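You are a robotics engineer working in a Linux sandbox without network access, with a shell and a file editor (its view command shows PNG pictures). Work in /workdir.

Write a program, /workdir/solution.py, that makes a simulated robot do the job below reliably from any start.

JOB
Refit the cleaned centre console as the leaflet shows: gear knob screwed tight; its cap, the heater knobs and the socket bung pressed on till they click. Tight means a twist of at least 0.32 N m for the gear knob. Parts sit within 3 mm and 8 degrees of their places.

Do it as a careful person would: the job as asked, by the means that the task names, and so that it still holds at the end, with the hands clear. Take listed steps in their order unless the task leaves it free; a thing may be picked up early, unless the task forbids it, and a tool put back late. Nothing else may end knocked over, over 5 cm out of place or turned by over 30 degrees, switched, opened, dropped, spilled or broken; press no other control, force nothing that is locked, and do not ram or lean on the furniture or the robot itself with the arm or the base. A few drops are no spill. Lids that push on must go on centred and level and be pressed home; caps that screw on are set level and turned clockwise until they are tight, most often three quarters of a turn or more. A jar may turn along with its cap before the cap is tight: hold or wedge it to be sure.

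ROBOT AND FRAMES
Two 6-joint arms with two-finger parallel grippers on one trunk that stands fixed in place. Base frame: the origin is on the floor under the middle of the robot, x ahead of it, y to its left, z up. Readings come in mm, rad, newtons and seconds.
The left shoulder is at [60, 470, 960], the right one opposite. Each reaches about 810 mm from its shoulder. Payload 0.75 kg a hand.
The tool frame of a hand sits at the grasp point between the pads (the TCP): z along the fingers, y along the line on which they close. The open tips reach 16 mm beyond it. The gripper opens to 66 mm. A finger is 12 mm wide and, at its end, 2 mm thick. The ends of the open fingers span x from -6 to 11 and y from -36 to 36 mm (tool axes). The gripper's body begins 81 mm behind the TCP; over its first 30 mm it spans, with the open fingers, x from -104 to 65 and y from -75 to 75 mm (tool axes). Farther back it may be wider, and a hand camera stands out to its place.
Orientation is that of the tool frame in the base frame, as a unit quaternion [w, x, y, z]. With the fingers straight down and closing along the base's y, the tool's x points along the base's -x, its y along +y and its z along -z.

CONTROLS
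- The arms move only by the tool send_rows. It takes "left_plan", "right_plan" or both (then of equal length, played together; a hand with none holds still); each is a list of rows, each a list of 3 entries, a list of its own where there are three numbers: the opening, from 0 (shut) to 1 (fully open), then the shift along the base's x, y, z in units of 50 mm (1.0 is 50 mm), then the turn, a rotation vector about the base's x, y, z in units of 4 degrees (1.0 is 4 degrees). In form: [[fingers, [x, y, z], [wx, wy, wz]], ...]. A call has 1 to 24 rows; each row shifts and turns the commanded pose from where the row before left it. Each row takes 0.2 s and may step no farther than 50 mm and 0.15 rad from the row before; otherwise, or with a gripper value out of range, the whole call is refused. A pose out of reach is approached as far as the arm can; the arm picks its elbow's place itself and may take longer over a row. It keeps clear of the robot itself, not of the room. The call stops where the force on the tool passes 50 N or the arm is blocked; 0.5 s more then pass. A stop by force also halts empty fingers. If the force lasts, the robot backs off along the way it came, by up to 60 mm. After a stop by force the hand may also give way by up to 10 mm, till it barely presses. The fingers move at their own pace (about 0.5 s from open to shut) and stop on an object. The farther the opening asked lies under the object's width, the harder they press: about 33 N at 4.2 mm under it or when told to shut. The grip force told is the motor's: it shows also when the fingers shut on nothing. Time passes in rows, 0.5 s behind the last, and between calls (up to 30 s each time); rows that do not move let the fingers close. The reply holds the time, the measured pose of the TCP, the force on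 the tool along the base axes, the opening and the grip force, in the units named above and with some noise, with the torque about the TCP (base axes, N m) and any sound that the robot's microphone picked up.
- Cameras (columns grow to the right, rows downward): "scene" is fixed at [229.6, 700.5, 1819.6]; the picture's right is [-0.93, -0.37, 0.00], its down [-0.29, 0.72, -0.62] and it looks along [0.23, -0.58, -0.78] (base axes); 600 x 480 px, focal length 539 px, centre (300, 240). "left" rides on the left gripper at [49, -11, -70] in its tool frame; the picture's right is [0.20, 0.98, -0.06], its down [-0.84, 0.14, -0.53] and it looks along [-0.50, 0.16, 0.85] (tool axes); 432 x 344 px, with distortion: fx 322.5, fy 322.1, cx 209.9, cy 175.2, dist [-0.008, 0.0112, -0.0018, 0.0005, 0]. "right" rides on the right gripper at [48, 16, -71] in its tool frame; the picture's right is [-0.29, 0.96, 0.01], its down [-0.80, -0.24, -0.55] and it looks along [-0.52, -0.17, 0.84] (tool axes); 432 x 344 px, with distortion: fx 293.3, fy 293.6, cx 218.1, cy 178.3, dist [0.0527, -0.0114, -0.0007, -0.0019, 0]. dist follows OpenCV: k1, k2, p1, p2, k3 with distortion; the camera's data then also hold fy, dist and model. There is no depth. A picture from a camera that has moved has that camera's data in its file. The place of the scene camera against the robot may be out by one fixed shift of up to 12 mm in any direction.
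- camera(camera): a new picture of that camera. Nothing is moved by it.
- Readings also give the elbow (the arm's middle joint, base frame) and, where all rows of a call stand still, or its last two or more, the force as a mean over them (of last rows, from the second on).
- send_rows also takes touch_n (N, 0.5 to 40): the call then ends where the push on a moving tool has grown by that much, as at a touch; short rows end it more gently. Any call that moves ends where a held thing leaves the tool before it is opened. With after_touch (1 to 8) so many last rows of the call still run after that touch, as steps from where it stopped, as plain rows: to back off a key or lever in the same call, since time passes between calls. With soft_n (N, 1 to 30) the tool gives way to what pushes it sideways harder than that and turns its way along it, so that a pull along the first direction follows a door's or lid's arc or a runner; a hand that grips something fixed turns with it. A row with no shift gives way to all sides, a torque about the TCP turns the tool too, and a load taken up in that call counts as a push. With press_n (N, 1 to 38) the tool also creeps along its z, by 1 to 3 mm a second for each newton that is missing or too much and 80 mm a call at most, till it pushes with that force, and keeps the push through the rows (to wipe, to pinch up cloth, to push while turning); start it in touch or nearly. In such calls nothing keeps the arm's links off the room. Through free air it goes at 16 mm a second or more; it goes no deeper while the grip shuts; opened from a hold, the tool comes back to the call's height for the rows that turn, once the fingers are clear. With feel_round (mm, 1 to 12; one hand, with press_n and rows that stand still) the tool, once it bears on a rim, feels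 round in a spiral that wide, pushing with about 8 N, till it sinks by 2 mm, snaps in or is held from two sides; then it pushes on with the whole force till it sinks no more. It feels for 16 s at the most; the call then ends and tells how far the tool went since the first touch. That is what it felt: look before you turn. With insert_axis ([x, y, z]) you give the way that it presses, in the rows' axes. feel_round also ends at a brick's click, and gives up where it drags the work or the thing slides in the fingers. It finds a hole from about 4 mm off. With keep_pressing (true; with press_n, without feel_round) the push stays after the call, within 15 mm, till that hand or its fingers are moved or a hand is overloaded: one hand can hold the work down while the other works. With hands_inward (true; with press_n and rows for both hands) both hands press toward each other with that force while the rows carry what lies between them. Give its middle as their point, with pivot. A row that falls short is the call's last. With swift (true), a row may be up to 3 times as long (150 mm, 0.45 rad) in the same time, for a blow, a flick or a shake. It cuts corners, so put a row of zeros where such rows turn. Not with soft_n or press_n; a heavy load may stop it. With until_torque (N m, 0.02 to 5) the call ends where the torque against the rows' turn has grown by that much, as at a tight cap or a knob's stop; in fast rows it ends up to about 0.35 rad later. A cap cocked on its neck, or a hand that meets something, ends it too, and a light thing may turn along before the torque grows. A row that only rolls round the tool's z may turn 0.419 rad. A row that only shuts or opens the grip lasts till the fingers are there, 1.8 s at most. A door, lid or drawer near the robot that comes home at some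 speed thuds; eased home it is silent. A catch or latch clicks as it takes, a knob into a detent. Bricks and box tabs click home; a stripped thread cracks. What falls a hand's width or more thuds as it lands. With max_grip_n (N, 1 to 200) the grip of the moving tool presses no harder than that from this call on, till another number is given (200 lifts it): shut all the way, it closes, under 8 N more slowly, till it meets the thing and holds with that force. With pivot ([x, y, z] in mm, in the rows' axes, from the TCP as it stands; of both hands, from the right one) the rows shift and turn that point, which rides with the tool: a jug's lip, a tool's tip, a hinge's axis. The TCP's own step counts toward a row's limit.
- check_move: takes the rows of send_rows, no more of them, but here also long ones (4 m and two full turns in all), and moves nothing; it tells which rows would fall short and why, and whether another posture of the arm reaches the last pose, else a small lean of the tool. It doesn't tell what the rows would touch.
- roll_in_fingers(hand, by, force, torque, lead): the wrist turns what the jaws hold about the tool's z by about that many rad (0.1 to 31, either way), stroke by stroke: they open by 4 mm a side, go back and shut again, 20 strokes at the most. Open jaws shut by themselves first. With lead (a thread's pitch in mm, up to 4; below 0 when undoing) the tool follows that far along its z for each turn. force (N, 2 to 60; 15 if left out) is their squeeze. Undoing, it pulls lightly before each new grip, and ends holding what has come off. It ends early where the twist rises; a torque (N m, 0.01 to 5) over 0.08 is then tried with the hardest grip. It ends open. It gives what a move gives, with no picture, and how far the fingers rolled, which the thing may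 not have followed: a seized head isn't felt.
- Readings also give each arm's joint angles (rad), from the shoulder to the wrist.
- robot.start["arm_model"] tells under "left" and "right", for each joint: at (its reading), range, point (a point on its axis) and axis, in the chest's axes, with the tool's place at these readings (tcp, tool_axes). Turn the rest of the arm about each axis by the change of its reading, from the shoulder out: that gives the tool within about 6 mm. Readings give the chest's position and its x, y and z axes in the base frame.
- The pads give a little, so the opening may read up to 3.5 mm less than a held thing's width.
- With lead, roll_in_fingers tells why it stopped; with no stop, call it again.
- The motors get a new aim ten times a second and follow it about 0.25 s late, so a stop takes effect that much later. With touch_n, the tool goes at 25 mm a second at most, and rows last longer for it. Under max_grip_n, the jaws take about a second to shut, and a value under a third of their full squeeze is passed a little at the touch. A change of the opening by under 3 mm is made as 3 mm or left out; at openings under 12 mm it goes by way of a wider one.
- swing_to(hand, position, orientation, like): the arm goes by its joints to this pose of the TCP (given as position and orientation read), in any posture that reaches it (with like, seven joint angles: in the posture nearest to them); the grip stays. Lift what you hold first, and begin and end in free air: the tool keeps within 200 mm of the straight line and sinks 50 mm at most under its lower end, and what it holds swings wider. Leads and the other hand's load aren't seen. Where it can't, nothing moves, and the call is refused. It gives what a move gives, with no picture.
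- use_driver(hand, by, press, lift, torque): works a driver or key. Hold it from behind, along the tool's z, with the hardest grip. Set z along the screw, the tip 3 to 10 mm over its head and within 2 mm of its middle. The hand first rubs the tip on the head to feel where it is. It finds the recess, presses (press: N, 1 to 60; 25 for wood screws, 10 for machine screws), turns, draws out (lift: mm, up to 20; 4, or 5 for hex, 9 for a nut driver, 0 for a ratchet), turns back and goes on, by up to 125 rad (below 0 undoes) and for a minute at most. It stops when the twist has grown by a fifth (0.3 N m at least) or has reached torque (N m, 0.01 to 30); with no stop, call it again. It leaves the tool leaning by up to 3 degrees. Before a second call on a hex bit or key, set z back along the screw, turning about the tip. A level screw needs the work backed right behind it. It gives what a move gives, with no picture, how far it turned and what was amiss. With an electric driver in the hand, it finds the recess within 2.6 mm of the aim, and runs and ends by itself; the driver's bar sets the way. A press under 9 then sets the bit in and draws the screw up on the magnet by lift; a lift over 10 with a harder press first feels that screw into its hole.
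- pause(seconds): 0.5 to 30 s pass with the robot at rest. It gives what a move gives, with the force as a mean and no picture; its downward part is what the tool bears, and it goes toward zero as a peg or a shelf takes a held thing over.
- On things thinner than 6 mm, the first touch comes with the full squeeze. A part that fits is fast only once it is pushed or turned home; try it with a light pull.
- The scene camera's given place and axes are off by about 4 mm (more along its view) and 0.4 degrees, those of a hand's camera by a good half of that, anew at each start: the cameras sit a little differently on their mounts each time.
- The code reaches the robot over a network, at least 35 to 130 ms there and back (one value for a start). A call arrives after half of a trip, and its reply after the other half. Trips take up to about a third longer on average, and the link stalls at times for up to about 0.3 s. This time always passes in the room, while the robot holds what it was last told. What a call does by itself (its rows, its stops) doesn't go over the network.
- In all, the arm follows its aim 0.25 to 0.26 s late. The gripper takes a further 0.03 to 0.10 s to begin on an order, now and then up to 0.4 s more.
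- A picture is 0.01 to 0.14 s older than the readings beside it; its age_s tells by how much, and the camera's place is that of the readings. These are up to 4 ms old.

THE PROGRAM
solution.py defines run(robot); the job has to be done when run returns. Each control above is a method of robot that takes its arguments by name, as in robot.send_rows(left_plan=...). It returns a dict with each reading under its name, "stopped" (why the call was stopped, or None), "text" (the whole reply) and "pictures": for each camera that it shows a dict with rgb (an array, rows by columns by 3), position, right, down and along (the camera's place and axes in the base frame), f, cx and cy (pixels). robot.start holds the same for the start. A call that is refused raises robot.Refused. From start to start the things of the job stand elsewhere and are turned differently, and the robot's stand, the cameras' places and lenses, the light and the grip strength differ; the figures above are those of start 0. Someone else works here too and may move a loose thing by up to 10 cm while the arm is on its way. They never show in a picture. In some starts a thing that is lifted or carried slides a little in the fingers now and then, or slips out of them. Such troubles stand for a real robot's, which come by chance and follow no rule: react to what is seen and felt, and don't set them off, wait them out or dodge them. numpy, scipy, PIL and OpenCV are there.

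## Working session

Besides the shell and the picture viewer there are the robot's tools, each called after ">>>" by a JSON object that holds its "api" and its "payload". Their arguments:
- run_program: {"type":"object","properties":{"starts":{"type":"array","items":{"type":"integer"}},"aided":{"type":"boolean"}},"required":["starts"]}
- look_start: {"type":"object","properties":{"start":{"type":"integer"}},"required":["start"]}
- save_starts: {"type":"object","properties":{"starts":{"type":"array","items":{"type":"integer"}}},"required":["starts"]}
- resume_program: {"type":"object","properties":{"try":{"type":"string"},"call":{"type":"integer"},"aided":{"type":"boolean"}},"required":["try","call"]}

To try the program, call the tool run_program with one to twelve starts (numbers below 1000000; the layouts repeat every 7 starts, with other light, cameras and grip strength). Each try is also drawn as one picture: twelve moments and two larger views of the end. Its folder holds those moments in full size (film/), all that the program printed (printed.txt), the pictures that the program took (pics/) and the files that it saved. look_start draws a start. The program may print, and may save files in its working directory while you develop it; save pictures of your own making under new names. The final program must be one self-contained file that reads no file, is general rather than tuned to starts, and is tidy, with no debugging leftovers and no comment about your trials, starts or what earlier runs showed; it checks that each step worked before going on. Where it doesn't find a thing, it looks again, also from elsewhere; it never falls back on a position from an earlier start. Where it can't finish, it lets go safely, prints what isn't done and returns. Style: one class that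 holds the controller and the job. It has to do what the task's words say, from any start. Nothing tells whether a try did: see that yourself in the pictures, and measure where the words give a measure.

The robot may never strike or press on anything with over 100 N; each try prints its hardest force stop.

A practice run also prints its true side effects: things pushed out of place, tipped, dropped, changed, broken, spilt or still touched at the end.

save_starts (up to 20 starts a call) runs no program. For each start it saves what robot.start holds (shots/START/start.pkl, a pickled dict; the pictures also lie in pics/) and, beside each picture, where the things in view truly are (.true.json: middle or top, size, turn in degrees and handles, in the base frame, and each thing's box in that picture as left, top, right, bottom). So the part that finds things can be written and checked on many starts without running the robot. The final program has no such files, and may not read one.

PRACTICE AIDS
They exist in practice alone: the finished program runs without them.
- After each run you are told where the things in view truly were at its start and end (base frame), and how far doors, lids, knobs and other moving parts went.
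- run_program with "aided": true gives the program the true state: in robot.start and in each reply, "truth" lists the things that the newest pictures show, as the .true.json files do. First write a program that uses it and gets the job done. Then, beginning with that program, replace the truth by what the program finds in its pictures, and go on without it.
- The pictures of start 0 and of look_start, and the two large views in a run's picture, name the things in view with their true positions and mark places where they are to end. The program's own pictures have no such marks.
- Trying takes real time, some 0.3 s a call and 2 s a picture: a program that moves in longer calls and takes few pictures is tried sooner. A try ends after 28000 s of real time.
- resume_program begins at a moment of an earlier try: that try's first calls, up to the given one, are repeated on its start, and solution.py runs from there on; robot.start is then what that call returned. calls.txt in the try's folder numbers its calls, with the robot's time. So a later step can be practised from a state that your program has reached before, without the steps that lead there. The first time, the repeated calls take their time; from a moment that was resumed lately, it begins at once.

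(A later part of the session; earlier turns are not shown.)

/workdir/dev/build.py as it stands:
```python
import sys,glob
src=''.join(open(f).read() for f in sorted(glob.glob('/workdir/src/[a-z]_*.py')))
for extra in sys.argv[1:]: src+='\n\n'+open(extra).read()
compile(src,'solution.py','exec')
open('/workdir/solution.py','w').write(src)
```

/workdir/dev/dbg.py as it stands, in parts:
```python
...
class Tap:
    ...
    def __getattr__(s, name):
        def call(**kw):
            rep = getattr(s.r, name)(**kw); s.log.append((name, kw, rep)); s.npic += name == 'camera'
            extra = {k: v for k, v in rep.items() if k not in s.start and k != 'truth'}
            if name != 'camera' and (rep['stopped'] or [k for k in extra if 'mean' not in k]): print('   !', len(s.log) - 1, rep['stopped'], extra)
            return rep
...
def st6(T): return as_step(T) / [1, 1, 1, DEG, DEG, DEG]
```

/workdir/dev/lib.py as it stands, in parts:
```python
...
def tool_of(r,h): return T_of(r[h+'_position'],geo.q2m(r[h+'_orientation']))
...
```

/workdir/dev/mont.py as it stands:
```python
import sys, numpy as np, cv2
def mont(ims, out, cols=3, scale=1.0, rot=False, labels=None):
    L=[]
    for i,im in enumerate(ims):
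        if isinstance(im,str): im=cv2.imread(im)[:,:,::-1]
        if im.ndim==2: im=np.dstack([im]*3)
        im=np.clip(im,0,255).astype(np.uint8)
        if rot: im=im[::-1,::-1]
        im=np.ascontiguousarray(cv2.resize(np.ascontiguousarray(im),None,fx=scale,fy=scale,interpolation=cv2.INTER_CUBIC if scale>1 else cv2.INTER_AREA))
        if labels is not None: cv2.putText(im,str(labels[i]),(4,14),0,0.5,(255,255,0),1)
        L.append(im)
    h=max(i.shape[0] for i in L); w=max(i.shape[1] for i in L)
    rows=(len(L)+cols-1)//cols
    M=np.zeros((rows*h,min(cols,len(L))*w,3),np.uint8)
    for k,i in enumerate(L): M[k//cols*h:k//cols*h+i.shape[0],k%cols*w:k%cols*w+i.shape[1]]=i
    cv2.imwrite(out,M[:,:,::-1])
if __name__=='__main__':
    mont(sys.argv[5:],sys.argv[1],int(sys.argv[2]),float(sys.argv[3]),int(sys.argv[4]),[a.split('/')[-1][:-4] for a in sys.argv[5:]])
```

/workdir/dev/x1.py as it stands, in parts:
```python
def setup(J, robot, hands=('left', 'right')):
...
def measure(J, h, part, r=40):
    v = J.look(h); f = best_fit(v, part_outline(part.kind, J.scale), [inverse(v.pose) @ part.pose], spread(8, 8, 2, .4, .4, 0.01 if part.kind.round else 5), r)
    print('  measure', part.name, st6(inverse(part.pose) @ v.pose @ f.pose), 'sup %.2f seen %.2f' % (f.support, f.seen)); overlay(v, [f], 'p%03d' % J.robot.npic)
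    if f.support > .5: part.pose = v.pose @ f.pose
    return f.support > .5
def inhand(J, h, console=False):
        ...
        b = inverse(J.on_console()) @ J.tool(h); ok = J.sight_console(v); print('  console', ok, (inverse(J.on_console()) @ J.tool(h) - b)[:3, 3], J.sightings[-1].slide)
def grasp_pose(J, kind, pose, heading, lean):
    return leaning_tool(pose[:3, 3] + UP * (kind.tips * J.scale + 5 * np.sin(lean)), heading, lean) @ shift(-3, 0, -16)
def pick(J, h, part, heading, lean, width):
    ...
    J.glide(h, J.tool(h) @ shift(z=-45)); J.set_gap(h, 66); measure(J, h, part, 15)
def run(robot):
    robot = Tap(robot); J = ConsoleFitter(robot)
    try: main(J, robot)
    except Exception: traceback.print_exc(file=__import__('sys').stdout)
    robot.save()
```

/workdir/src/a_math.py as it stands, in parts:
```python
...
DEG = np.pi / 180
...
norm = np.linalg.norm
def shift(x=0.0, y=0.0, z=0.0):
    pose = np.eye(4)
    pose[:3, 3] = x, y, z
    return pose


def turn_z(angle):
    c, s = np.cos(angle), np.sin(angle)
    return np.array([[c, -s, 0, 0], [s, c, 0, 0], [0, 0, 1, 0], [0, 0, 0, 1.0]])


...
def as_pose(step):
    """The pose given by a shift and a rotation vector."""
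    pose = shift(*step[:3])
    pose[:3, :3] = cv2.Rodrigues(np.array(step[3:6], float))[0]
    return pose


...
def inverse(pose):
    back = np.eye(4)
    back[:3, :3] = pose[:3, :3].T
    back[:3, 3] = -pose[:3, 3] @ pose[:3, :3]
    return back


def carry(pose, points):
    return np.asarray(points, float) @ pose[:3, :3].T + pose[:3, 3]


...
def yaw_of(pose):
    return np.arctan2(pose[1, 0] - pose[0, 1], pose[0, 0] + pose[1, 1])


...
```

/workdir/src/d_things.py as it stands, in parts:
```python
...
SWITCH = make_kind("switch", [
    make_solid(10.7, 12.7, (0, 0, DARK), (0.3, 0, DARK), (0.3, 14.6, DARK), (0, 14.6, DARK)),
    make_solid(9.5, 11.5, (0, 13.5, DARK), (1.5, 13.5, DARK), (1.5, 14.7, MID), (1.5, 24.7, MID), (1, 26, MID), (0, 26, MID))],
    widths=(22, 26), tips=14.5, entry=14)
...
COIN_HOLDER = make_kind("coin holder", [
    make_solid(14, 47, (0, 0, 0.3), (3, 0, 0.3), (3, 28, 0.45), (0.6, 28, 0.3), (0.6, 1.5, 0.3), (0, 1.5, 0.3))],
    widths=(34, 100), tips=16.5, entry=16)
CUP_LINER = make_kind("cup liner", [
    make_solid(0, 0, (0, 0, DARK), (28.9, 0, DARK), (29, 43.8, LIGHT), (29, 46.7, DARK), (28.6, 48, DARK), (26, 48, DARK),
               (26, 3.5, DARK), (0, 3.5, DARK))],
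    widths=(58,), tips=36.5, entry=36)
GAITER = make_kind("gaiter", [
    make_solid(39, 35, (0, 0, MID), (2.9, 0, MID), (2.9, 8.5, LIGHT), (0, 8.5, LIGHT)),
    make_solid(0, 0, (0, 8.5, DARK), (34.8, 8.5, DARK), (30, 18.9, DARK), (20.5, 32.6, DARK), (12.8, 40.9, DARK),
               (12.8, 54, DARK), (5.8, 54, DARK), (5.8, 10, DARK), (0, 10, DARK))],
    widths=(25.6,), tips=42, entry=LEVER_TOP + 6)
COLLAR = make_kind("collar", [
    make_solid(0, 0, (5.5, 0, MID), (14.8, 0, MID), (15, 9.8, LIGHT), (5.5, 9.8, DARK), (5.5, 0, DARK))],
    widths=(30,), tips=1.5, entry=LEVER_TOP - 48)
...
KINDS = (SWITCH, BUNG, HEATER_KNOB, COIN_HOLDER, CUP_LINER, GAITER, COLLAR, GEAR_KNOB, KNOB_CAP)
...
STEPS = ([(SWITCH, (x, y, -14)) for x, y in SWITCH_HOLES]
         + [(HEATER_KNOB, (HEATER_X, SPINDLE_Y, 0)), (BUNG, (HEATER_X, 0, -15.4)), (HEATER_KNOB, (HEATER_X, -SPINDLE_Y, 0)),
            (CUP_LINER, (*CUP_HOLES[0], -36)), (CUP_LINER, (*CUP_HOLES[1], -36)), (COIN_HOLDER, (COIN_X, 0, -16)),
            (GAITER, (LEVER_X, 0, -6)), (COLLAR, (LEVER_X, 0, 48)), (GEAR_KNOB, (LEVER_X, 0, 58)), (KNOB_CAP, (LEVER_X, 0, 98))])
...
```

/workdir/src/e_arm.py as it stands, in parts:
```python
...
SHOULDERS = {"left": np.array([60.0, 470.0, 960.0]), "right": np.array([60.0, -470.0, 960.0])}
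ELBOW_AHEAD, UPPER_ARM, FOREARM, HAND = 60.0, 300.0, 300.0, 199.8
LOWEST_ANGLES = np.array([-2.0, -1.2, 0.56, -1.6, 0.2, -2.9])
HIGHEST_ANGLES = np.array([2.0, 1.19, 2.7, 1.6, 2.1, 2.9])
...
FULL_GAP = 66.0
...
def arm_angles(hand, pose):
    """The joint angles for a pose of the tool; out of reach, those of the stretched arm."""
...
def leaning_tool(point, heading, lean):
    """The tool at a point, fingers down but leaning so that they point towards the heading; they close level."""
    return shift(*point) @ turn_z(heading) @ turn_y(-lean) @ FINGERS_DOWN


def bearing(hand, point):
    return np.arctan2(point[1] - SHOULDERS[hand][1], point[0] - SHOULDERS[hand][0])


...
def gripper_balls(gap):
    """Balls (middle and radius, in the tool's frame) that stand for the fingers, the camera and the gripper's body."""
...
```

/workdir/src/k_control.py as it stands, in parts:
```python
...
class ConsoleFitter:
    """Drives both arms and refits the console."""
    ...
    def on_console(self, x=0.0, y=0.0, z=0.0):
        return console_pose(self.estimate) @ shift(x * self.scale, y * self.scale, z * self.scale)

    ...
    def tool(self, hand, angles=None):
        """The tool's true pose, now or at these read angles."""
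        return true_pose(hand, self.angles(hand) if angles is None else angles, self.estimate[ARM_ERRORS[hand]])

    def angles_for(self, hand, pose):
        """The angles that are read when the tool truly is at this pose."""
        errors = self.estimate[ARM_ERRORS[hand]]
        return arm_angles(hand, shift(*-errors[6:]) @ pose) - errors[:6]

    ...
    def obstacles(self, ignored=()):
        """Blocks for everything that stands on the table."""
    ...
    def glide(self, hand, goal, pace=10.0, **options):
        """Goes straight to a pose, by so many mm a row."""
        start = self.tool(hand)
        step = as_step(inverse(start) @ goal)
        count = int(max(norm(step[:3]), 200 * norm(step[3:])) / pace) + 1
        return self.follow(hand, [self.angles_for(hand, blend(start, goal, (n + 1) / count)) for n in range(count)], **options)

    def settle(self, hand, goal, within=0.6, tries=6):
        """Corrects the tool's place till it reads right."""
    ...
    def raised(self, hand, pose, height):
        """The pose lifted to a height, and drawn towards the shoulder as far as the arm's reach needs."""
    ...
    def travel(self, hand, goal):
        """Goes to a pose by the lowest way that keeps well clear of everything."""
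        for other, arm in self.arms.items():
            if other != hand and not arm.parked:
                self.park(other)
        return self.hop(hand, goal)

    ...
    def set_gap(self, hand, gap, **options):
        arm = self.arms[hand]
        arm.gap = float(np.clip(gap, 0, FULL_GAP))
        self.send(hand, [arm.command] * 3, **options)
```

View /workdir/runs/010_start1/film.png

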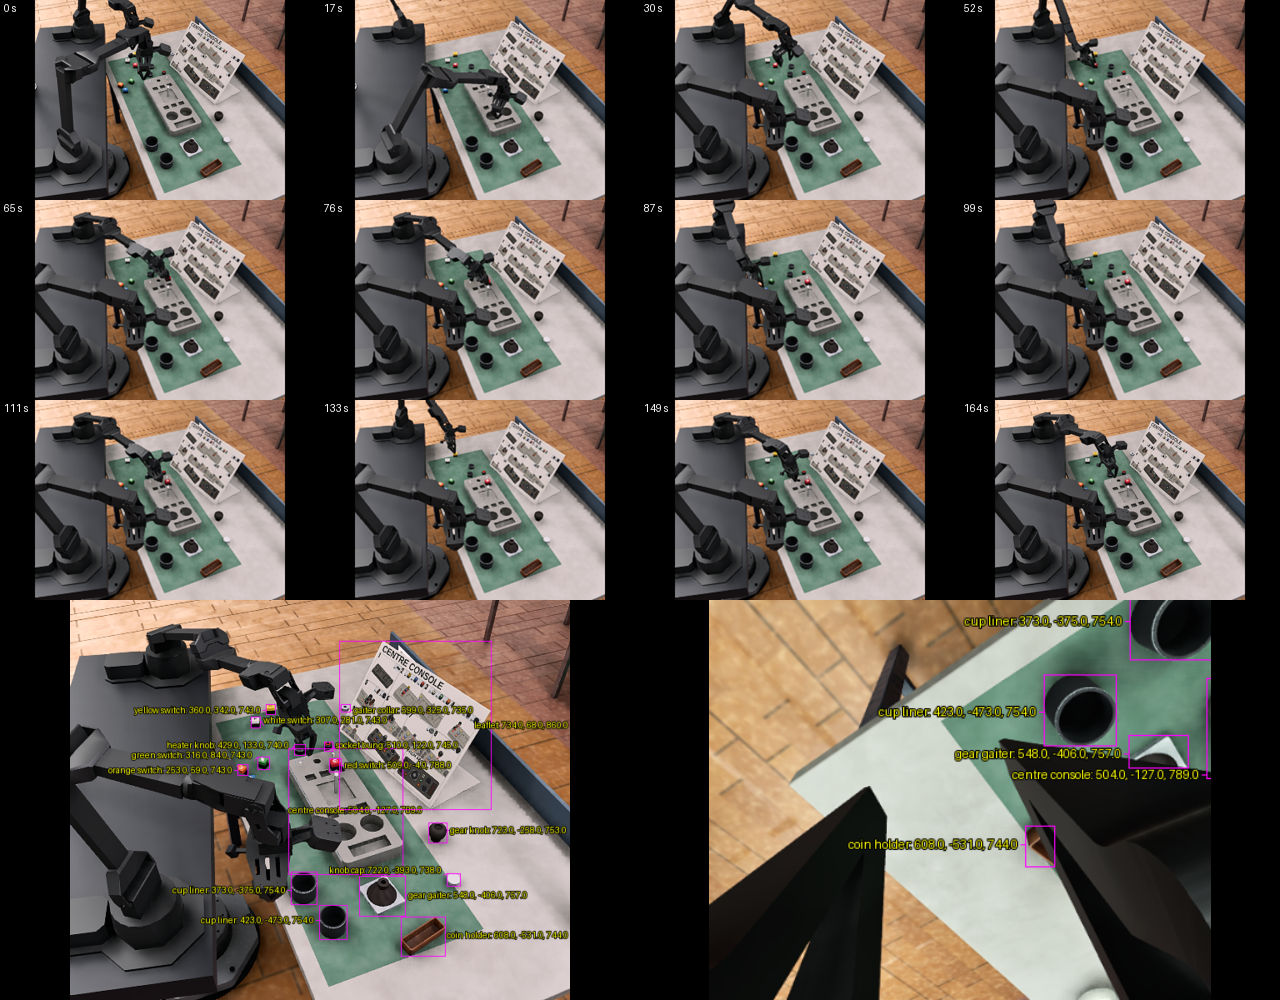

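```bash
cd /workdir; python - <<'E'
import sys; sys.path.insert(0,'dev')
from lib import *
L=pickle.load(open('runs/010_start1/log.pkl','rb'))
cmd=tool_of(L[0][2],'left')
for i,(n,kw,r) in enumerate(L):
    if n=='send_rows' and 'left_plan' in kw:
        for g,d,w in kw['left_plan']:
            cmd[:3,3]+=np.array(d)*50; cmd[:3,:3]=as_pose([0,0,0,*np.array(w)*4*DEG])[:3,:3]@cmd[:3,:3]
        T=tool_of(r,'left')
        if r['stopped']: cmd=T.copy()
        if 24<i<70 or 90<i<100: print(i,len(kw['left_plan']),'wd %.0f %.0f'%(norm(carry(cmd,[0,0,-HAND])-SHOULDERS['left']),norm(carry(T,[0,0,-HAND])-SHOULDERS['left'])),arm_angles('left',T),((arm_angles('left',cmd)-arm_angles('left',T))*1000).round())
print(L[41][2]['text']); print(L[37][2]['text'][:300])
E
```

```text
25 1 wd 283 275 [-0.91  0.41  2.4   1.81  0.4  -2.57] [  2.  29. -28. -33.   7.  25.]
26 1 wd 285 278 [-0.9   0.42  2.39  1.82  0.4  -2.58] [  4.  26. -24. -18.   3.   8.]
27 1 wd 280 276 [-0.9   0.41  2.39  1.84  0.4  -2.6 ] [  6.  10. -15. -27.   2.  23.]
28 1 wd 285 277 [-0.89  0.42  2.39  1.84  0.39 -2.59] [ -2.  31. -29. -42.   8.  29.]
29 1 wd 285 278 [-0.91  0.42  2.39  1.82  0.41 -2.58] [ -2.   6. -27. -27.   1.  23.]
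30 1 wd 281 277 [-0.9   0.41  2.39  1.83  0.39 -2.59] [  9.  12. -13. -21.   2.  18.]
31 1 wd 281 277 [-0.9   0.42  2.39  1.83  0.39 -2.57] [  5.  30. -14. -18.   9.  11.]
32 1 wd 281 277 [-0.9   0.42  2.39  1.83  0.39 -2.59] [ -5.   9. -13. -20.   9.  12.]
33 3 wd 281 277 [-0.9   0.41  2.39  1.84  0.4  -2.6 ] [ -4.  10. -15. -33.   5.  23.]
34 3 wd 278 273 [-0.9   0.3   2.4   1.65  0.37 -2.39] [ -5.  13. -20. -45.   5.  39.]
36 15 wd 606 601 [-0.97  1.18  0.46  0.5   1.26 -1.3 ] [   6.  156. -255.  -17.  116.   54.]
37 2 wd 602 602 [-0.97  1.18  0.43  0.5   1.28 -1.3 ] [0. 0. 0. 0. 0. 0.]
39 3 wd 606 602 [-0.97  1.18  0.43  0.53  1.25 -1.33] [   6.  165. -229.   -6.  109.   52.]
40 4 wd 606 599 [-0.97  1.19  0.5   0.52  1.25 -1.32] [   6.  166. -240.   -4.  115.   52.]
41 2 wd 606 598 [-0.97  1.19  0.52  0.52  1.24 -1.31] [   7.  170. -261.   -5.  122.   56.]
42 2 wd 606 598 [-0.97  1.18  0.52  0.52  1.24 -1.31] [   8.  187. -265.   -6.  123.   59.]
43 2 wd 606 598 [-0.97  1.17  0.53  0.52  1.23 -1.31] [  10.  194. -271.   -6.  124.   59.]
44 2 wd 606 598 [-0.97  1.18  0.51  0.52  1.23 -1.31] [   9.  190. -257.   -3.  119.   49.]
45 2 wd 606 599 [-0.97  1.19  0.51  0.52  1.23 -1.31] [   9.  190. -252.   -3.  114.   48.]
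46 2 wd 606 598 [-0.97  1.19  0.53  0.53  1.22 -1.32] [  10.  192. -270.  -11.  126.   58.]
47 2 wd 606 597 [-0.97  1.18  0.53  0.53  1.22 -1.32] [   9.  202. -279.  -11.  122.   53.]
48 2 wd 606 598 [-0.97  1.19  0.53  0.53  1.22 -1.32] [   9.  202. -270.  -11.  116.   56.]
50 3 wd 606 598 [-0.97  1.19  0.53  0.53  1.21 -1.33] [   9.  199. -274.  -11.  123.   57.]
51 5 wd 594 593 [-1.01  1.07  0.61  0.52  1.28 -1.29] [  0.  45. -19.  11.  18. -10.]
52 3 wd 594 592 [-1.01  1.07  0.62  0.52  1.28 -1.3 ] [  0.  54. -31.  10.  25.  -5.]
54 11 wd 476 477 [-1.35  0.61  1.53  0.48  0.96 -1.7 ] [  4.  68.   4. -11. -28.  -2.]
56 6 wd 474 467 [-1.31  0.64  1.58  0.51  0.86 -1.74] [ 17. 115. -34. -12.  -9.  13.]
57 3 wd 479 469 [-1.3   0.66  1.57  0.51  0.84 -1.74] [ 17. 114. -57. -23.  -1.  27.]
58 3 wd 483 472 [-1.29  0.68  1.55  0.51  0.81 -1.73] [ 13. 115. -58. -11.   3.  20.]
59 3 wd 484 473 [-1.28  0.69  1.55  0.51  0.81 -1.74] [ 10. 119. -60.  -9.   6.  12.]
60 3 wd 485 473 [-1.29  0.69  1.55  0.53  0.8  -1.75] [  2. 120. -61. -18.   8.  23.]
61 3 wd 485 474 [-1.29  0.7   1.54  0.52  0.81 -1.74] [  3. 114. -57. -23.   6.  30.]
62 3 wd 482 475 [-1.29  0.7   1.54  0.51  0.81 -1.73] [ 14. 110. -39. -13.  -0.  20.]
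63 3 wd 481 474 [-1.29  0.7   1.54  0.52  0.81 -1.75] [ 16. 109. -38. -17.   2.  20.]
64 3 wd 481 474 [-1.28  0.7   1.54  0.51  0.81 -1.74] [ 12. 111. -40. -12.  -0.  22.]
65 2 wd 484 474 [-1.28  0.71  1.54  0.52  0.81 -1.75] [  1. 109. -50.  -9.  -1.  19.]
66 3 wd 481 473 [-1.29  0.71  1.55  0.52  0.81 -1.74] [  4. 107. -40. -15.   4.  26.]
67 3 wd 481 473 [-1.29  0.71  1.55  0.52  0.81 -1.74] [  4. 106. -41. -15.   1.  26.]
68 2 wd 483 474 [-1.29  0.65  1.54  0.51  0.84 -1.72] [  5.  79. -46. -12.   2.  23.]
91 4 wd 273 267 [-0.46  0.11  2.43  0.04  0.28 -0.57] [ -17.  185.  -19.  384.  -99. -365.]
92 5 wd 275 269 [-0.46  0.16  2.42  0.03  0.24 -0.56] [  -7.  188.  -22.  451.  -93. -428.]
93 5 wd 276 269 [-0.45  0.18  2.42 -0.01  0.22 -0.51] [ -12.  186.  -26.  518.  -86. -503.]
94 5 wd 278 271 [-0.46  0.19  2.41  0.01  0.21 -0.54] [ -12.  186.  -26.  518.  -89. -490.]
95 5 wd 278 269 [-0.45  0.19  2.42  0.01  0.21 -0.54] [  -2.  185.  -36.  519.  -85. -498.]
96 4 wd 280 272 [-0.45  0.19  2.41  0.01  0.21 -0.54] [  -5.  185.  -31.  519.  -86. -498.]
97 4 wd 280 271 [-0.45  0.19  2.41  0.04  0.21 -0.56] [ -14.  188.  -32.  495.  -84. -469.]
98 5 wd 280 270 [-0.45  0.19  2.41 -0.01  0.21 -0.51] [ -12.  184.  -36.  538.  -86. -522.]
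99 4 wd 281 272 [-0.45  0.19  2.41 -0.02  0.21 -0.51] [  -5.  187.  -30.  546.  -89. -524.]
clock: 69.5
left_position: [500.3, -4.1, 805.1]
left_orientation: [0.267, -0.103, 0.958, 0.02]
left_force: [13.0, -17.8, -3.8]
left_ft_torque: [0.07, 0.15, 0.01]
left_finger_gap: 20.5
left_grip_force: 31.7
left_joint angles: [0.969, 1.19, 0.0, 0.513, -0.52, 1.243, 1.304]
left_elbow: [230.0, 222.1, 1016.0]
right_position: [298.5, -571.4, 1040.1]
right_orientation: [-0.024, -0.024, 0.999, -0.012]
right_force: [-0.8, -0.3, 1.2]
right_ft_torque: [0.08, -0.02, 0.03]
right_finger_gap: 33.9
right_grip_force: 0.0
right_joint angles: [-0.37, -0.304, 0.0, 1.957, -0.04, 1.524, -0.417]
right_elbow: [28.9, -458.1, 1263.9]
left joints allow a turn about the tool's z of: [4.363, -1.745]
chest position: [-0.1, 0.1, 960.1]
chest axes: [[1.0, 0.0, 0.0], [0.0, 1.0, 0.0], [0.0, 0.0, 1.0]]
stops so far: 1, the hardest at 50 N
clock: 64.7
left_position: [503.5, -13.6, 837.2]
left_orientation: [0.273, -0.117, 0.955, -0.004]
left_force: [-11.0, 15.8, 0.8]
left_ft_torque: [-0.05, -0.1, 0.0]
left_finger_gap: 20.5
left_grip_force: 31.8
left_joint angles: [0.97, 1.182, 0.0, 0.428, -0.503, 1.286, 1.297]
left_elbow: [230.0, 222.1
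```

```bash
cd /workdir; cat > src/m_plan.py <<'E'
    # ------------------------------------------------------------ choosing grips

    def grip(self, kind, heading, lean):
        """A way to hold a part: the tool's pose in the part's frame, the width held and the opening round it."""
        width = kind.widths[round(heading / (90 * DEG)) % len(kind.widths)] * self.scale
        height = kind.tips * self.scale + 5 * np.sin(lean) + 4 * np.cos(lean)
        return Record(pose=leaning_tool((0, 0, height), heading, lean) @ shift(-3, 0, -12), width=width,
                      gap=min(width + 12, FULL_GAP), heading=heading, lean=lean)

    def strain(self, hand, poses, balls, blocks):
        """How awkward some poses of the tool are; infinite if one is out of reach or in something's way."""
        angles = []
        for pose in poses:
            angles.append(self.angles_for(hand, pose))
            if np.any(angles[-1] < LOWEST_ANGLES) or np.any(angles[-1] > HIGHEST_ANGLES):
                return np.inf
        room = min(self.room(pose, balls, blocks) for pose in poses)
        if room < 0:
            return np.inf
        _, _, elbow, twist, pitch, roll = angles[0]
        return (6 * np.exp(-room / 3) + 2 * np.exp((LOWEST_ANGLES[2] - elbow) / 0.12) + 3 * np.exp(-pitch / 0.25)
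                + 0.2 * twist ** 2 + 0.1 * roll ** 2)

    def plan(self, hand, part, start, end, entry=0.0):
        """The easiest way for a hand to bring a part from one pose to another, which it may turn as its shape allows."""
        kind, blocks = part.kind, self.obstacles([part])
        count = 24 if len(kind.widths) == 1 else 4
        apart = np.subtract.outer(np.arange(count), np.arange(count))
        barred = np.where(kind.round | (apart % (count // 2) == 0), 0, np.inf)
        best = Record(cost=np.inf)
        for lean in np.arange(0, 53, 4) * DEG:
            cost = 4 * lean ** 2
            if cost > best.cost:
                break
            grips = [self.grip(kind, 2 * np.pi * n / count, lean) for n in range(count)]
            taking, leaving = np.full((2, count), np.inf)
            for n, grip in enumerate(grips):
                if grip.width < FULL_GAP - 1:
                    balls, first, last = gripper_balls(grip.gap), start @ grip.pose, end @ grip.pose
                    taking[n] = self.strain(hand, [shift(z=4) @ first, first @ shift(z=-20), first @ shift(z=-45)], balls, blocks)
                    leaving[n] = self.strain(hand, [shift(z=4) @ last, shift(z=entry + 12) @ last, last @ shift(z=-30)], balls, blocks)
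            costs = cost + taking[:, None] + leaving + barred
            take, leave = np.unravel_index(costs.argmin(), costs.shape)
            if costs.min() < best.cost:
                best = Record(cost=costs.min(), hand=hand, grip=grips[take],
                              end=end @ turn_z(grips[leave].heading - grips[take].heading))
        return best

E
cat > tmp/plan.py <<'E'
import sys; sys.path.insert(0,'dev')
from lib import *
exec(''.join(open(f).read() for f in sorted(glob.glob('src/[k-y]_*.py'))))
for s in range(7):
    st=pickle.load(open(f'shots/{s}/start.pkl','rb')); tr=json.load(open(f'shots/{s}/pics/000_scene.true.json'))['things']
    J=ConsoleFitter(Record(start=st)); c=tr[0]; k=c['size'][0]/400
    J.estimate[30:]=[*c['centre'][:2], c['foot_top_z'][0] + 45 * k, c['yaw'] * DEG, k]
    names = {'gear gaiter': GAITER, 'gaiter collar': COLLAR}
    for t in tr[1:]:
        kind = names.get(t['name']) or ([q for q in KINDS if q.name in t['name']]+[None])[0]
        if kind: J.parts.append(Record(kind=kind, name=t['name'], pose=shift(*t['centre'][:2], J.table) @ turn_z(t['yaw'] * DEG),done=0))
    t0=time.time(); out=[]
    for kind,at in STEPS:
        P=[p for p in J.parts if p.kind is kind and not p.done]
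        if not P: continue
        p=P[0]; end=J.on_console(*at)
        b=min((J.plan(h,p,p.pose,end,kind.entry*k) for h in J.arms),key=lambda b:b.cost); tag=''
        if b.cost>5:
            tag='(%.1f)>'%b.cost
            b=min((J.plan(h,p,J.on_console(-60,-60,0)@turn_z(.7),end,kind.entry*k) for h in J.arms),key=lambda b:b.cost)
        out.append(kind.name[:6]+tag+(' %s%d/%.1f'%(b.hand[0],round(b.grip.lean/DEG),b.cost) if b.cost<99 else ' NONE')); p.pose=end; p.done=1
    print(s,' | '.join(out),round(time.time()-t0,1))
E
python tmp/plan.py
```

```text
0 switch l32/3.6 | switch l20/2.6 | switch l12/2.2 | switch(inf)> r24/2.6 | switch(inf)> r16/1.9 | switch(inf)> r12/1.8 | heater l16/1.2 | heater l4/0.6 | cup li r16/2.2 | cup li r0/1.5 | coin h r0/1.8 | gaiter r24/1.3 | collar l36/3.5 | gear k r32/1.8 | knob c r28/3.0 3.5
1 switch l28/3.5 | switch r12/2.3 | switch l16/2.7 | switch r8/1.8 | switch r12/2.0 | switch(inf)> r4/1.7 | heater l12/1.2 | heater l4/0.7 | cup li r0/1.7 | cup li r0/1.6 | coin h r0/1.8 | gaiter r4/0.3 | collar l40/4.1 | gear k r32/2.3 | knob c r24/3.0 3.9
2 switch(inf)> NONE | switch l32/3.8 | switch l20/2.9 | switch(inf)> r32/3.6 | switch(inf)> r24/2.6 | switch(inf)> r24/2.6 | heater l28/2.1 | heater l8/0.8 | cup li r20/2.5 | cup li r4/1.5 | coin h r16/2.9 | gaiter r36/2.5 | collar l40/4.3 | gear k r36/2.6 | knob c r36/4.0 3.7
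3 switch(inf)> r24/3.4 | switch(inf)> r16/2.3 | switch(inf)> r12/1.9 | switch(inf)> r8/1.7 | switch(inf)> r0/1.7 | switch(inf)> r0/1.8 | heater l44/4.2 | heater l24/1.8 | cup li r0/1.6 | cup li r0/1.7 | coin h r0/1.9 | gaiter r4/0.4 | collar(inf)> r4/2.2 | gear k r4/0.2 | knob c r24/3.1 4.4
4 switch l20/3.3 | switch l12/2.4 | switch l4/1.8 | switch(inf)> r32/3.5 | switch(inf)> r28/3.2 | switch(inf)> r28/3.2 | heater l44/4.8 | heater l4/0.6 | cup li r8/1.7 | cup li r0/1.5 | coin h r0/1.8 | gaiter r32/2.1 | collar l24/2.2 | gear k r32/1.9 | knob c r32/3.6 3.8
5 switch l12/2.5 | switch l4/1.9 | switch l0/1.7 | switch(inf)> r20/2.5 | switch(inf)> r20/2.3 | switch(7.1)> r20/2.3 | heater l8/0.8 | heater l0/0.5 | cup li r8/1.8 | cup li r0/1.5 | coin h r0/1.7 | gaiter r24/1.4 | collar l20/1.9 | gear k r24/1.2 | knob c r28/3.4 3.7
6 switch l12/2.1 | switch l8/2.0 | switch l4/1.9 | switch(inf)> r28/3.0 | switch(inf)> r20/2.2 | switch(inf)> r16/2.0 | heater l4/0.7 | heater l0/0.6 | cup li r20/2.8 | cup li r4/1.7 | coin h(inf)> NONE | gaiter r24/1.5 | collar l24/2.3 | gear k r24/1.4 | knob c r32/3.6 3.7
```

```bash
cd /workdir; python - <<'E'
import json
for s in range(7):
    tr=json.load(open(f'shots/{s}/pics/000_scene.true.json'))['things']
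    print(s,[(t['name'][:6],*map(int,t['centre'][:2]),int(t['yaw'])) for t in tr if t['centre'][1]<-200 or 'coll' in t['name'] or 'heat' in t['name']])
E
```

```text
0 [('cup li', 488, -359, -78), ('cup li', 411, -478, -82), ('coin h', 539, -497, -74), ('gear g', 605, -371, -100), ('gaiter', 746, 319, -89), ('gear k', 731, -341, -93), ('knob c', 705, -502, -100), ('heater', 642, 216, -97), ('heater', 620, 314, -83)]
1 [('cup li', 373, -375, -84), ('cup li', 423, -473, -51), ('coin h', 608, -531, -64), ('gear g', 548, -406, -70), ('gaiter', 599, 325, -51), ('gear k', 723, -258, -103), ('knob c', 722, -393, -93), ('heater', 429, 133, -87), ('heater', 446, 207, -114)]
2 [('cup li', 477, -387, -85), ('cup li', 543, -533, -80), ('coin h', 662, -495, -74), ('gear g', 602, -405, -73), ('gaiter', 681, 296, -103), ('gear k', 743, -304, -68), ('knob c', 673, -346, -90), ('heater', 557, 239, -44), ('heater', 475, 240, -80)]
3 [('cup li', 369, -329, -71), ('cup li', 361, -418, -81), ('coin h', 512, -556, -101), ('gear g', 470, -457, -87), ('gaiter', 740, 256, -99), ('gear k', 625, -442, -112), ('knob c', 726, -423, -79), ('heater', 550, 194, -93), ('heater', 550, 248, -77)]
4 [('cup li', 493, -314, -74), ('cup li', 506, -438, -46), ('coin h', 619, -435, -90), ('gear g', 587, -311, -81), ('gaiter', 647, 392, -94), ('gear k', 686, -283, -115), ('knob c', 675, -363, -101), ('heater', 678, 161, -48), ('heater', 586, 262, -66)]
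5 [('cup li', 435, -297, -97), ('cup li', 437, -403, -79), ('coin h', 589, -416, -103), ('gear g', 558, -323, -76), ('gaiter', 619, 451, -57), ('gear k', 665, -291, -88), ('knob c', 733, -366, -99), ('heater', 541, 326, -88), ('heater', 541, 407, -66)]
6 [('cup li', 410, -238, -56), ('cup li', 479, -333, -49), ('coin h', 572, -411, -46), ('gear g', 572, -288, -58), ('gaiter', 668, 382, -70), ('gear k', 675, -252, -99), ('knob c', 744, -391, -107), ('heater', 523, 309, -83), ('heater', 570, 346, -102)]
```

```bash
cd /workdir; cat >> tmp/plan.py <<'E'
p=[p for p in J.parts if p.kind is COIN_HOLDER][0]; J.parts=[q for q in J.parts if q.kind in (SWITCH,CUP_LINER)]
for lean in (0,12,24):
    g=J.grip(COIN_HOLDER,np.pi/2,lean*DEG)
    for P in (shift(572,-411,J.table)@turn_z(-46*DEG),p.pose): print(g.width,J.angles_for('right',P@g.pose),J.room(shift(z=4)@P@g.pose,gripper_balls(g.gap),J.obstacles([p])))
E
sed -i 's/for s in range(7):/for s in eval(sys.argv[1]):/; s/if q.kind in (SWITCH,CUP_LINER)/if q.kind is SWITCH or q.kind is CUP_LINER/' tmp/plan.py; python tmp/plan.py [6]
```

```text
6 switch l12/2.1 | switch l8/2.0 | switch l4/1.9 | switch(inf)> r28/3.0 | switch(inf)> r20/2.2 | switch(inf)> r16/2.0 | heater l4/0.7 | heater l0/0.6 | cup li r20/2.8 | cup li r4/1.7 | coin h(inf)> NONE | gaiter r24/1.5 | collar l24/2.3 | gear k r24/1.4 | knob c r32/3.6 3.8
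93.25 [ 0.12  0.83  1.29  0.    1.02 -0.65] 109.7474084027708
93.25 [0.5  1.33 0.2  0.   1.62 0.14] 4.466250000000059
93.25 [ 0.06  0.74  1.49  0.2   0.76 -0.84] 129.59169216129146
93.25 [ 0.51  0.96  0.94 -0.04  1.03  0.16] 4.445458830918255
93.25 [ 0.    0.69  1.65  0.56  0.56 -1.21] 145.3708778924594
93.25 [ 0.53  0.82  1.26 -0.11  0.65  0.23] 4.425576335692426
```

```bash
cd /workdir; sed -i 's|kind.widths\[round(heading / (90 \* DEG)) % len|kind.widths[round(heading / (90 * DEG) + 1) % len|' src/m_plan.py; python tmp/plan.py 'range(7)' | head -7
python - <<'E'
s=open('dev/dbg.py').read()
s=s.replace("if k not in s.start and k != 'truth'}","if k not in s.start and k != 'truth' and 'allow a turn' not in k and 'so far' not in k and 'mean' not in k}")
open('dev/dbg.py','w').write(s)
s=open('dev/x1.py').read()
a=s.index('def grasp_pose'); b=s.index('def run(robot)')
s=s[:a]+'''def pick(J, part, end, entry):
    for _ in range(3):
        pl = min((J.plan(h, part, part.pose, end, entry) for h in J.arms), key=lambda p: p.cost); h = pl.hand; arm = J.arms[h]; arm.gap = 66
        print(part.name, h, 'lean', pl.grip.lean / DEG, 'call', len(J.robot.log))
        J.travel(h, part.pose @ pl.grip.pose @ shift(z=-45))
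        if measure(J, h, part): break
        t = min((t for t in J.robot.camera(camera='scene')['truth'] if t['name'] == part.name), key=lambda t: norm(t['centre'][:2] - part.pose[:2, 3]))
        part.pose = shift(*t['centre'][:2], J.table) @ turn_z(t['yaw'] * DEG)
    arm.gap = pl.grip.gap; G = part.pose @ pl.grip.pose
    for d in (25, 20, 8, 3, 0): J.glide(h, G @ shift(z=-d))
    e = (J.tool(h) - G)[:3, 3]; n = len(J.robot.log)
    J.settle(h, G); J.set_gap(h, 0); print('  gap', J.gap(h), pl.grip.width, e, len(J.robot.log) - n - 1, (J.tool(h) - G)[:3, 3])
    arm.part, arm.hold = part, inverse(J.tool(h)) @ part.pose
    J.glide(h, J.raised(h, J.tool(h), G[2, 3] + 30)); inhand(J, h)
    return pl
def place(J, pl, e, deeper=3):
    h = pl.hand; arm = J.arms[h]; part = arm.part; rel = inverse(J.on_console()) @ pl.end
    seat = lambda: J.on_console() @ rel; goal = lambda z: shift(z=z) @ seat() @ inverse(arm.hold)
    J.travel(h, J.raised(h, goal(e + 25), 0)); J.glide(h, goal(e + 12)); inhand(J, h, True)
    for z in [e + 9, e + 6, e + 3, *np.arange(e, max(e - 10, 0), -3), *np.arange(e - 15, 3, -12), *np.arange(0, -deeper - .1, -3)]:
        J.glide(h, goal(z), learn=.7 * (z > e), pace=3); print('   place %.1f' % z, st6(inverse(shift(z=z) @ seat() @ turn_z(bearing(h, seat()[:3, 3]) - yaw_of(seat()))) @ J.tool(h) @ arm.hold @ turn_z(bearing(h, seat()[:3, 3]) - yaw_of(seat()))).round(1), J.readings[h + '_force'])
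    inhand(J, h)
    J.set_gap(h, J.gap(h) + 10); arm.part = None; part.pose = seat()
    J.glide(h, J.tool(h) @ shift(z=-45)); J.set_gap(h, 66); measure(J, h, part, 15)
'''+s[b:]
open('dev/x1.py','w').write(s)
E
cat > dev/x2.py <<'E'
def main(J, robot):
    setup(J, robot, ('right', 'left'))
    for i in (0, 2, 8, 9, 11, 12, 13):
        kind, at = STEPS[i]; part = [p for p in J.parts if p.kind is kind and p.pose[2, 3] < J.table + 5][0]; e = kind.entry * J.scale
        place(J, pick(J, part, J.on_console(*at), e), e, 12 if kind.fit == 'click' else 3)
E
python dev/build.py dev/dbg.py dev/x1.py dev/x2.py
```

```text
0 switch l32/3.6 | switch l20/2.6 | switch l12/2.2 | switch(inf)> r24/2.6 | switch(inf)> r16/1.9 | switch(inf)> r12/1.8 | heater l16/1.2 | heater l4/0.6 | cup li r16/2.2 | cup li r0/1.5 | coin h r4/1.5 | gaiter r24/1.3 | collar l36/3.5 | gear k r32/1.8 | knob c r28/3.0 3.4
1 switch l28/3.5 | switch r12/2.3 | switch l16/3.0 | switch r8/1.8 | switch r12/2.2 | switch(inf)> r4/1.6 | heater l12/1.2 | heater l4/0.7 | cup li r0/1.7 | cup li r0/1.6 | coin h r0/1.5 | gaiter r4/0.3 | collar l40/4.1 | gear k r32/2.3 | knob c r24/3.0 4.1
2 switch(inf)> NONE | switch l32/3.8 | switch l20/2.9 | switch(inf)> r32/3.6 | switch(inf)> r24/2.6 | switch(inf)> r24/2.6 | heater l28/2.1 | heater l8/0.8 | cup li r20/2.5 | cup li r4/1.5 | coin h r12/1.8 | gaiter r36/2.5 | collar l40/4.3 | gear k r36/2.6 | knob c r36/4.0 3.7
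3 switch(inf)> r24/3.4 | switch(inf)> r16/2.3 | switch(inf)> r12/1.9 | switch(inf)> r8/1.7 | switch(inf)> r8/1.7 | switch(inf)> r8/1.8 | heater l44/4.2 | heater l24/1.8 | cup li r0/1.6 | cup li r0/1.7 | coin h r0/1.5 | gaiter r4/0.4 | collar(inf)> r4/2.2 | gear k r4/0.2 | knob c r24/3.1 4.8
4 switch l20/3.3 | switch l12/2.4 | switch l4/1.8 | switch(inf)> r32/3.5 | switch(inf)> r28/3.2 | switch(inf)> r28/3.2 | heater l44/4.8 | heater l4/0.6 | cup li r8/1.7 | cup li r0/1.5 | coin h r0/1.5 | gaiter r32/2.1 | collar l24/2.2 | gear k r32/1.9 | knob c r32/3.6 4.0
5 switch l12/2.5 | switch l4/1.9 | switch l0/1.7 | switch(inf)> r20/2.5 | switch(inf)> r20/2.3 | switch(7.1)> r20/2.3 | heater l8/0.8 | heater l0/0.5 | cup li r8/1.8 | cup li r0/1.5 | coin h r0/1.5 | gaiter r24/1.4 | collar l20/1.9 | gear k r24/1.2 | knob c r28/3.4 3.8
6 switch l12/2.1 | switch l8/2.4 | switch l0/2.0 | switch(inf)> r28/3.0 | switch(inf)> r20/2.2 | switch(inf)> r16/2.0 | heater l4/0.7 | heater l0/0.6 | cup li r20/2.8 | cup li r4/1.7 | coin h r12/1.9 | gaiter r24/1.5 | collar l24/2.3 | gear k r24/1.4 | knob c r32/3.6 4.1
```

>>> {"api": "run_program", "payload": {"starts": [1,5], "aided": true}}

```text
start 1: the program ran to its end; ended at 351 s after 263 calls; force stops 0; side effects: none; picture: runs/011_start1/film.png
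truly, at the start (base frame, mm): centre console middle [504.0, -127.0, 789.0], turned -76.0 degrees; red switch middle [351.0, 226.0, 743.0], turned -100.0 degrees; blue switch middle [277.0, 12.0, 743.0], turned -88.0 degrees; yellow switch middle [360.0, 342.0, 743.0], turned -91.0 degrees; orange switch middle [253.0, 59.0, 743.0], turned -126.0 degrees; green switch middle [316.0, 84.0, 743.0], turned -124.0 degrees; white switch middle [307.0, 281.0, 743.0], turned -97.0 degrees; cup liner middle [373.0, -375.0, 754.0], turned -84.0 degrees; cup liner middle [423.0, -473.0, 754.0], turned -51.0 degrees; coin holder middle [608.0, -531.0, 744.0], turned -64.0 degrees; gear gaiter middle [548.0, -406.0, 757.0], turned -70.0 degrees; gaiter collar middle [599.0, 325.0, 735.0], turned -51.0 degrees; gear knob middle [723.0, -258.0, 753.0], turned -103.0 degrees; knob cap middle [722.0, -393.0, 738.0], turned -93.0 degrees; heater knob middle [429.0, 133.0, 740.0], turned -87.0 degrees; heater knob middle [446.0, 207.0, 740.0], turned -114.0 degrees
truly, at the end (base frame, mm): centre console middle [506.0, -127.0, 789.0], turned -76.0 degrees; red switch middle [518.0, -11.0, 774.0], turned 104.0 degrees; blue switch middle [438.0, -31.0, 774.0], turned -76.0 degrees; yellow switch middle [360.0, 342.0, 743.0], turned -91.0 degrees; orange switch middle [253.0, 59.0, 743.0], turned -126.0 degrees; green switch middle [316.0, 84.0, 743.0], turned -124.0 degrees; white switch middle [307.0, 281.0, 743.0], turned -97.0 degrees; cup liner middle [563.0, -220.0, 788.0], turned -54.0 degrees; cup liner middle [423.0, -473.0, 754.0], turned -51.0 degrees; coin holder middle [546.0, -289.0, 773.0], turned -76.0 degrees; gear gaiter middle [497.0, -93.0, 795.0], turned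 -76.0 degrees; gaiter collar middle [511.0, -140.0, 781.0], turned -173.0 degrees; gear knob middle [723.0, -258.0, 753.0], turned -103.0 degrees; knob cap middle [722.0, -393.0, 738.0], turned -93.0 degrees; heater knob middle [499.0, 181.0, 740.0], turned -83.0 degrees; heater knob middle [419.0, 16.0, 792.0], turned -123.0 degrees
4] gap 24.0
  inhand [-0.04 -0.02 -0.1  -0.14  0.25 -0.05] sup 0.87 seen 0.57 sd [0.12 0.23 0.27 0.36 0.21 0.57] gap 24.0
  console True [ 0.04 -0.62  0.12] 0.05
   place 86.6 [ 0.1 -0.3  0.  -0.2 -0.3 -0.1] [-6.0, -5.6, 0.0]
   place 83.6 [-0.3  0.7  0.3 -0.1 -0.1  0. ] [-3.1, -2.0, 1.2]
   place 80.6 [-1.5  0.8 -2.5 -0.1  0.3  0.1] [2.8, 2.8, 3.7]
   place 77.6 [-1.6  0.4 -1.6  0.1  0.4 -0. ] [-14.0, -11.9, -2.2]
   place 74.6 [ 0.2 -0.9  3.2  0.1  0.1 -0. ] [11.6, 11.1, 1.2]
   place 71.6 [ 1.2 -0.2  6.5 -0.2 -0.2 -0. ] [7.9, 6.5, 1.5]
   place 68.6 [-0.4 -1.  -3.   0.2  0.6 -0.2] [-4.0, -4.4, 1.0]
   place 62.6 [ 1.3 -1.5  1.  -0.3  0.1  0. ] [13.1, 10.4, 1.1]
   place 50.6 [ 2.5  0.1  7.2 -0.  -0.4  0.1] [9.6, 6.4, 1.3]
   place 38.6 [0.4 0.7 0.8 0.2 0.2 0.1] [2.7, 1.7, 3.1]
   place 26.6 [ 0.7 -0.3 -0.1  0.   0.3  0.2] [0.9, 0.9, 3.0]
   place 14.6 [ 0.6 -0.4 -0.3  0.   0.4  0.1] [2.2, 1.2, 2.8]
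   place 0.0 [ 1.5 -1.   0.3 -0.2  0.   0. ] [2.6, 2.0, 4.1]
   place -3.0 [ 1.4 -0.9  2.9 -0.1 -0.   0. ] [12.6, 10.1, 1.6]
  inhand [ 0.07 -0.02 -0.09 -0.07 -0.03 -0.03] sup 0.75 seen 0.57 sd [0.11 0.23 0.29 0.38 0.24 0.51] gap 24.0
  measure gear gaiter [-0.11  1.89 -0.36  0.04  0.02 -0.02] sup 0.77 seen 0.76
gaiter collar left lean 36.0 call 232
  measure gaiter collar [-10.45   5.62   0.51  -0.01   0.02   0.  ] sup 0.85 seen 1.00
  gap 27.8 29.542977186481266 [0.26 1.14 1.32] 2 [-1.2   0.85 -0.04]
  inhand [-0.04 -2.34  1.02 -4.15 -0.99  0.06] sup 0.59 seen 0.78 sd [0.64 1.08 0.46 0.88 0.84 1.  ] gap 27.8
  inhand [-0.3  -0.17 -0.1  -0.08 -0.16 -0.01] sup 0.64 seen 0.79 sd [0.54 1.01 0.42 0.78 0.79 1.  ] gap 27.8
  console False [0. 0. 0.] 0.05
   place 33.4 [-0.3  0.5 -1.7 -0.2  0.2  0.1] [-0.3, 2.7, 2.8]
   place 30.4 [-1.4  0.8 -1.8 -0.2  0.4 -0. ] [3.0, -2.8, 3.1]
   place 27.4 [ 0.8  0.3  1.3  0.2 -0.4  0.2] [-6.0, 9.0, 2.1]
   place 24.4 [ 0.8  0.2  1.5 -0.   0.   0.1] [-13.7, 15.9, 1.3]
   place 21.4 [ 2.6  0.1  4.5  0.  -0.5 -0. ] [1.2, -1.8, 6.1]
   place 18.4 [ 4.2 -0.1  7.6 -0.1 -1.  -0.2] [3.9, -6.8, 8.6]
   place 15.4 [ 4.9 -0.1 10.2  0.2 -1.7 -0.2] [1.5, -1.7, 7.6]
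   place 9.4 [ 5.3 -0.4 16.1  0.1 -2.  -0.3] [-0.9, 2.2, 10.1]
   place 0.0 [ 8.2 -1.  24.8  0.  -2.9 -0.4] [-7.5, 10.1, 12.4]
   place -3.0 [ 8.9 -1.3 27.4  0.4 -3.1 -0.3] [-0.6, 3.6, 14.2]
  inhand [-0.11  0.66  0.7  -3.63 -1.04  0.02] sup 0.75 seen 0.77 sd [0.44 0.84 0.3  0.64 0.69 1.  ] gap 27.8
  measure gaiter collar [ 2.7  -5.7  -1.36  0.   -0.01  0.  ] sup 0.32 seen 1.00

start 5: the program ran to its end; ended at 293 s after 241 calls; force stops 0; side effects: none; picture: runs/011_start5/film.png
truly, at the start (base frame, mm): centre console middle [497.0, -20.0, 805.0], turned -91.0 degrees; red switch middle [423.0, 317.0, 761.0], turned -93.0 degrees; blue switch middle [360.0, 195.0, 761.0], turned -85.0 degrees; green switch middle [377.0, 373.0, 761.0], turned -73.0 degrees; orange switch middle [449.0, 256.0, 761.0], turned -83.0 degrees; white switch middle [461.0, 412.0, 761.0], turned -102.0 degrees; yellow switch middle [384.0, 453.0, 761.0], turned -110.0 degrees; cup liner middle [435.0, -297.0, 771.0], turned -97.0 degrees; cup liner middle [437.0, -403.0, 771.0], turned -79.0 degrees; coin holder middle [589.0, -416.0, 762.0], turned -103.0 degrees; gear gaiter middle [558.0, -323.0, 774.0], turned -76.0 degrees; gaiter collar middle [619.0, 451.0, 753.0], turned -57.0 degrees; gear knob middle [665.0, -291.0, 770.0], turned -88.0 degrees; knob cap middle [733.0, -366.0, 755.0], turned -99.0 degrees; heater knob middle [541.0, 326.0, 758.0], turned -88.0 degrees; heater knob middle [541.0, 407.0, 758.0], turned -66.0 degrees
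truly, at the end (base frame, mm): centre console middle [494.0, -21.0, 805.0], turned -92.0 degrees; red switch middle [538.0, 86.0, 791.0], turned -92.0 degrees; blue switch middle [456.0, 88.0, 791.0], turned -92.0 degrees; green switch middle [377.0, 373.0, 761.0], turned -73.0 degrees; white switch middle [461.0, 412.0, 761.0], turned -102.0 degrees; yellow switch middle [384.0, 453.0, 761.0], turned -110.0 degrees; cup liner middle [527.0, -124.0, 801.0], turned -93.0 degrees; cup liner middle [437.0, -403.0, 771.0], turned -79.0 degrees; coin holder middle [498.0, -186.0, 798.0], turned -91.0 degrees; gear gaiter middle [495.0, 12.0, 812.0], turned -92.0 degrees; gaiter collar middle [494.0, 13.0, 843.0], turned -137.0 degrees; gear knob middle [665.0, -291.0, 770.0], turned -88.0 degrees; knob cap middle [733.0, -366.0, 755.0], turned -99.0 degrees; heater knob middle [450.0, 143.0, 802.0], turned -103.0 degrees; heater knob middle [541.0, 407.0, 758.0], turned -66.0 degrees; socket bung middle [639.0, 228.0, 763.0], turned -64.0 degrees
gap 24.0
  inhand [-0.12  0.31 -0.25 -0.09  0.08 -0.36] sup 0.88 seen 0.57 sd [0.22 0.37 0.26 0.34 0.26 0.49] gap 24.0
  console False [0. 0. 0.] 0
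   place 85.3 [ 1.9  0.  -0.2  0.2 -0.3 -0.3] [-1.2, -1.9, -6.5]
   place 82.3 [ 2.3 -0.8  2.5 -0.5 -0.4  0.2] [11.8, 12.5, 1.0]
   place 79.3 [-0.4  1.7 -1.   0.1  0.1  0.3] [6.5, 7.6, -2.3]
   place 76.3 [-0.1  1.3 -1.6  0.1 -0.   0.1] [2.3, 2.0, 1.4]
   place 73.3 [ 0.2  0.6  1.4 -0.  -0.1  0.1] [1.8, 3.2, 2.7]
   place 70.3 [-1.1  0.6 -1.1 -0.   0.2  0.1] [5.8, 6.1, 2.4]
   place 67.3 [-1.8  0.4 -2.6 -0.1  0.3  0.1] [5.8, 7.1, 1.9]
   place 61.3 [-1.8  0.9 -1.5  0.   0.2  0.1] [2.8, 3.3, 2.7]
   place 49.3 [-1.   1.   2.6  0.  -0.2  0.1] [1.7, 3.5, 3.1]
   place 37.3 [-0.7  1.3  4.   0.  -0.2  0.2] [2.3, 3.7, 3.2]
   place 25.3 [-1.6 -0.4  4.1 -0.  -0.3  0.1] [1.2, 2.7, 4.0]
   place 13.3 [-1.4 -0.4  3.1  0.  -0.1  0.2] [-9.3, -10.9, -0.2]
   place 0.0 [-0.3 -0.2  5.3  0.  -0.9  0.2] [0.4, -1.4, 3.4]
   place -3.0 [-0.8 -0.5  7.8  0.  -0.6  0.2] [-10.1, -11.8, 3.1]
  inhand [-0.14  0.26 -0.09  0.22  0.18  0.01] sup 0.77 seen 0.57 sd [0.23 0.38 0.28 0.37 0.28 0.49] gap 24.0
  measure gear gaiter [ 1.89  0.55  1.23  0.05 -0.15 -1.16] sup 0.76 seen 0.70
gaiter collar left lean 20.0 call 211
  measure gaiter collar [ 5.32 -3.18 -0.96  0.03  0.02  0.  ] sup 0.89 seen 1.00
  gap 28.1 29.060143014849075 [-0.17 -0.65 -0.04] 1 [ 0.12 -0.15 -0.56]
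  inhand [ 0.06  0.12 -0.61 -0.02 -0.08 -0.  ] sup 0.83 seen 0.79 sd [0.28 0.91 0.68 0.94 0.78 1.  ] gap 28.1
  inhand [-0.03  0.37 -0.18  0.36  0.09  0.  ] sup 0.77 seen 0.80 sd [0.28 0.94 0.71 1.   0.8  1.  ] gap 28.1
  console True [-2.14  1.97 -0.07] 5.0
   place 33.0 [-0.1  0.8 -1.6  0.4  0.2 -0.1] [14.9, -14.5, -0.7]
   place 30.0 [-0.1 -1.7 -1.8 -0.2 -0.1 -0.2] [14.8, -16.0, -0.5]
   place 27.0 [ 0.2  0.2  2.6 -0.  -0.3 -0.2] [-10.8, 11.0, -1.5]
   place 24.0 [-0.7  1.3  0.2  0.2 -0.   0.2] [-5.9, 5.7, 1.4]
   place 21.0 [ 0.3  0.8  1.7 -0.1 -0.1  0.1] [-10.1, 10.8, 0.1]
   place 18.0 [-0.6  0.6 -1.9  0.1 -0.2 -0. ] [6.5, -5.3, 2.1]
   place 15.0 [-0.6  0.6  1.   0.1 -0.2 -0. ] [-4.8, 5.6, -0.3]
   place 9.0 [ 0.5 -0.4  5.  -0.3 -0.3  0.2] [-5.5, 5.3, 0.9]
   place 0.0 [-0.4  0.7  2.3  0.1 -0.3  0.1] [1.2, -1.6, 3.2]
   place -3.0 [-0.4  0.2  3.9  0.1 -0.2 -0. ] [-7.7, 9.3, 1.0]
  inhand [-0.09  0.64 -0.28  0.75  0.06  0.01] sup 0.59 seen 0.80 sd [0.35 0.78 0.68 1.19 0.9  1.  ] gap 28.1
  measure gaiter collar [-0.56 -0.61 -0.65  0.01 -0.01 -0.  ] sup 0.68 seen 1.00
```

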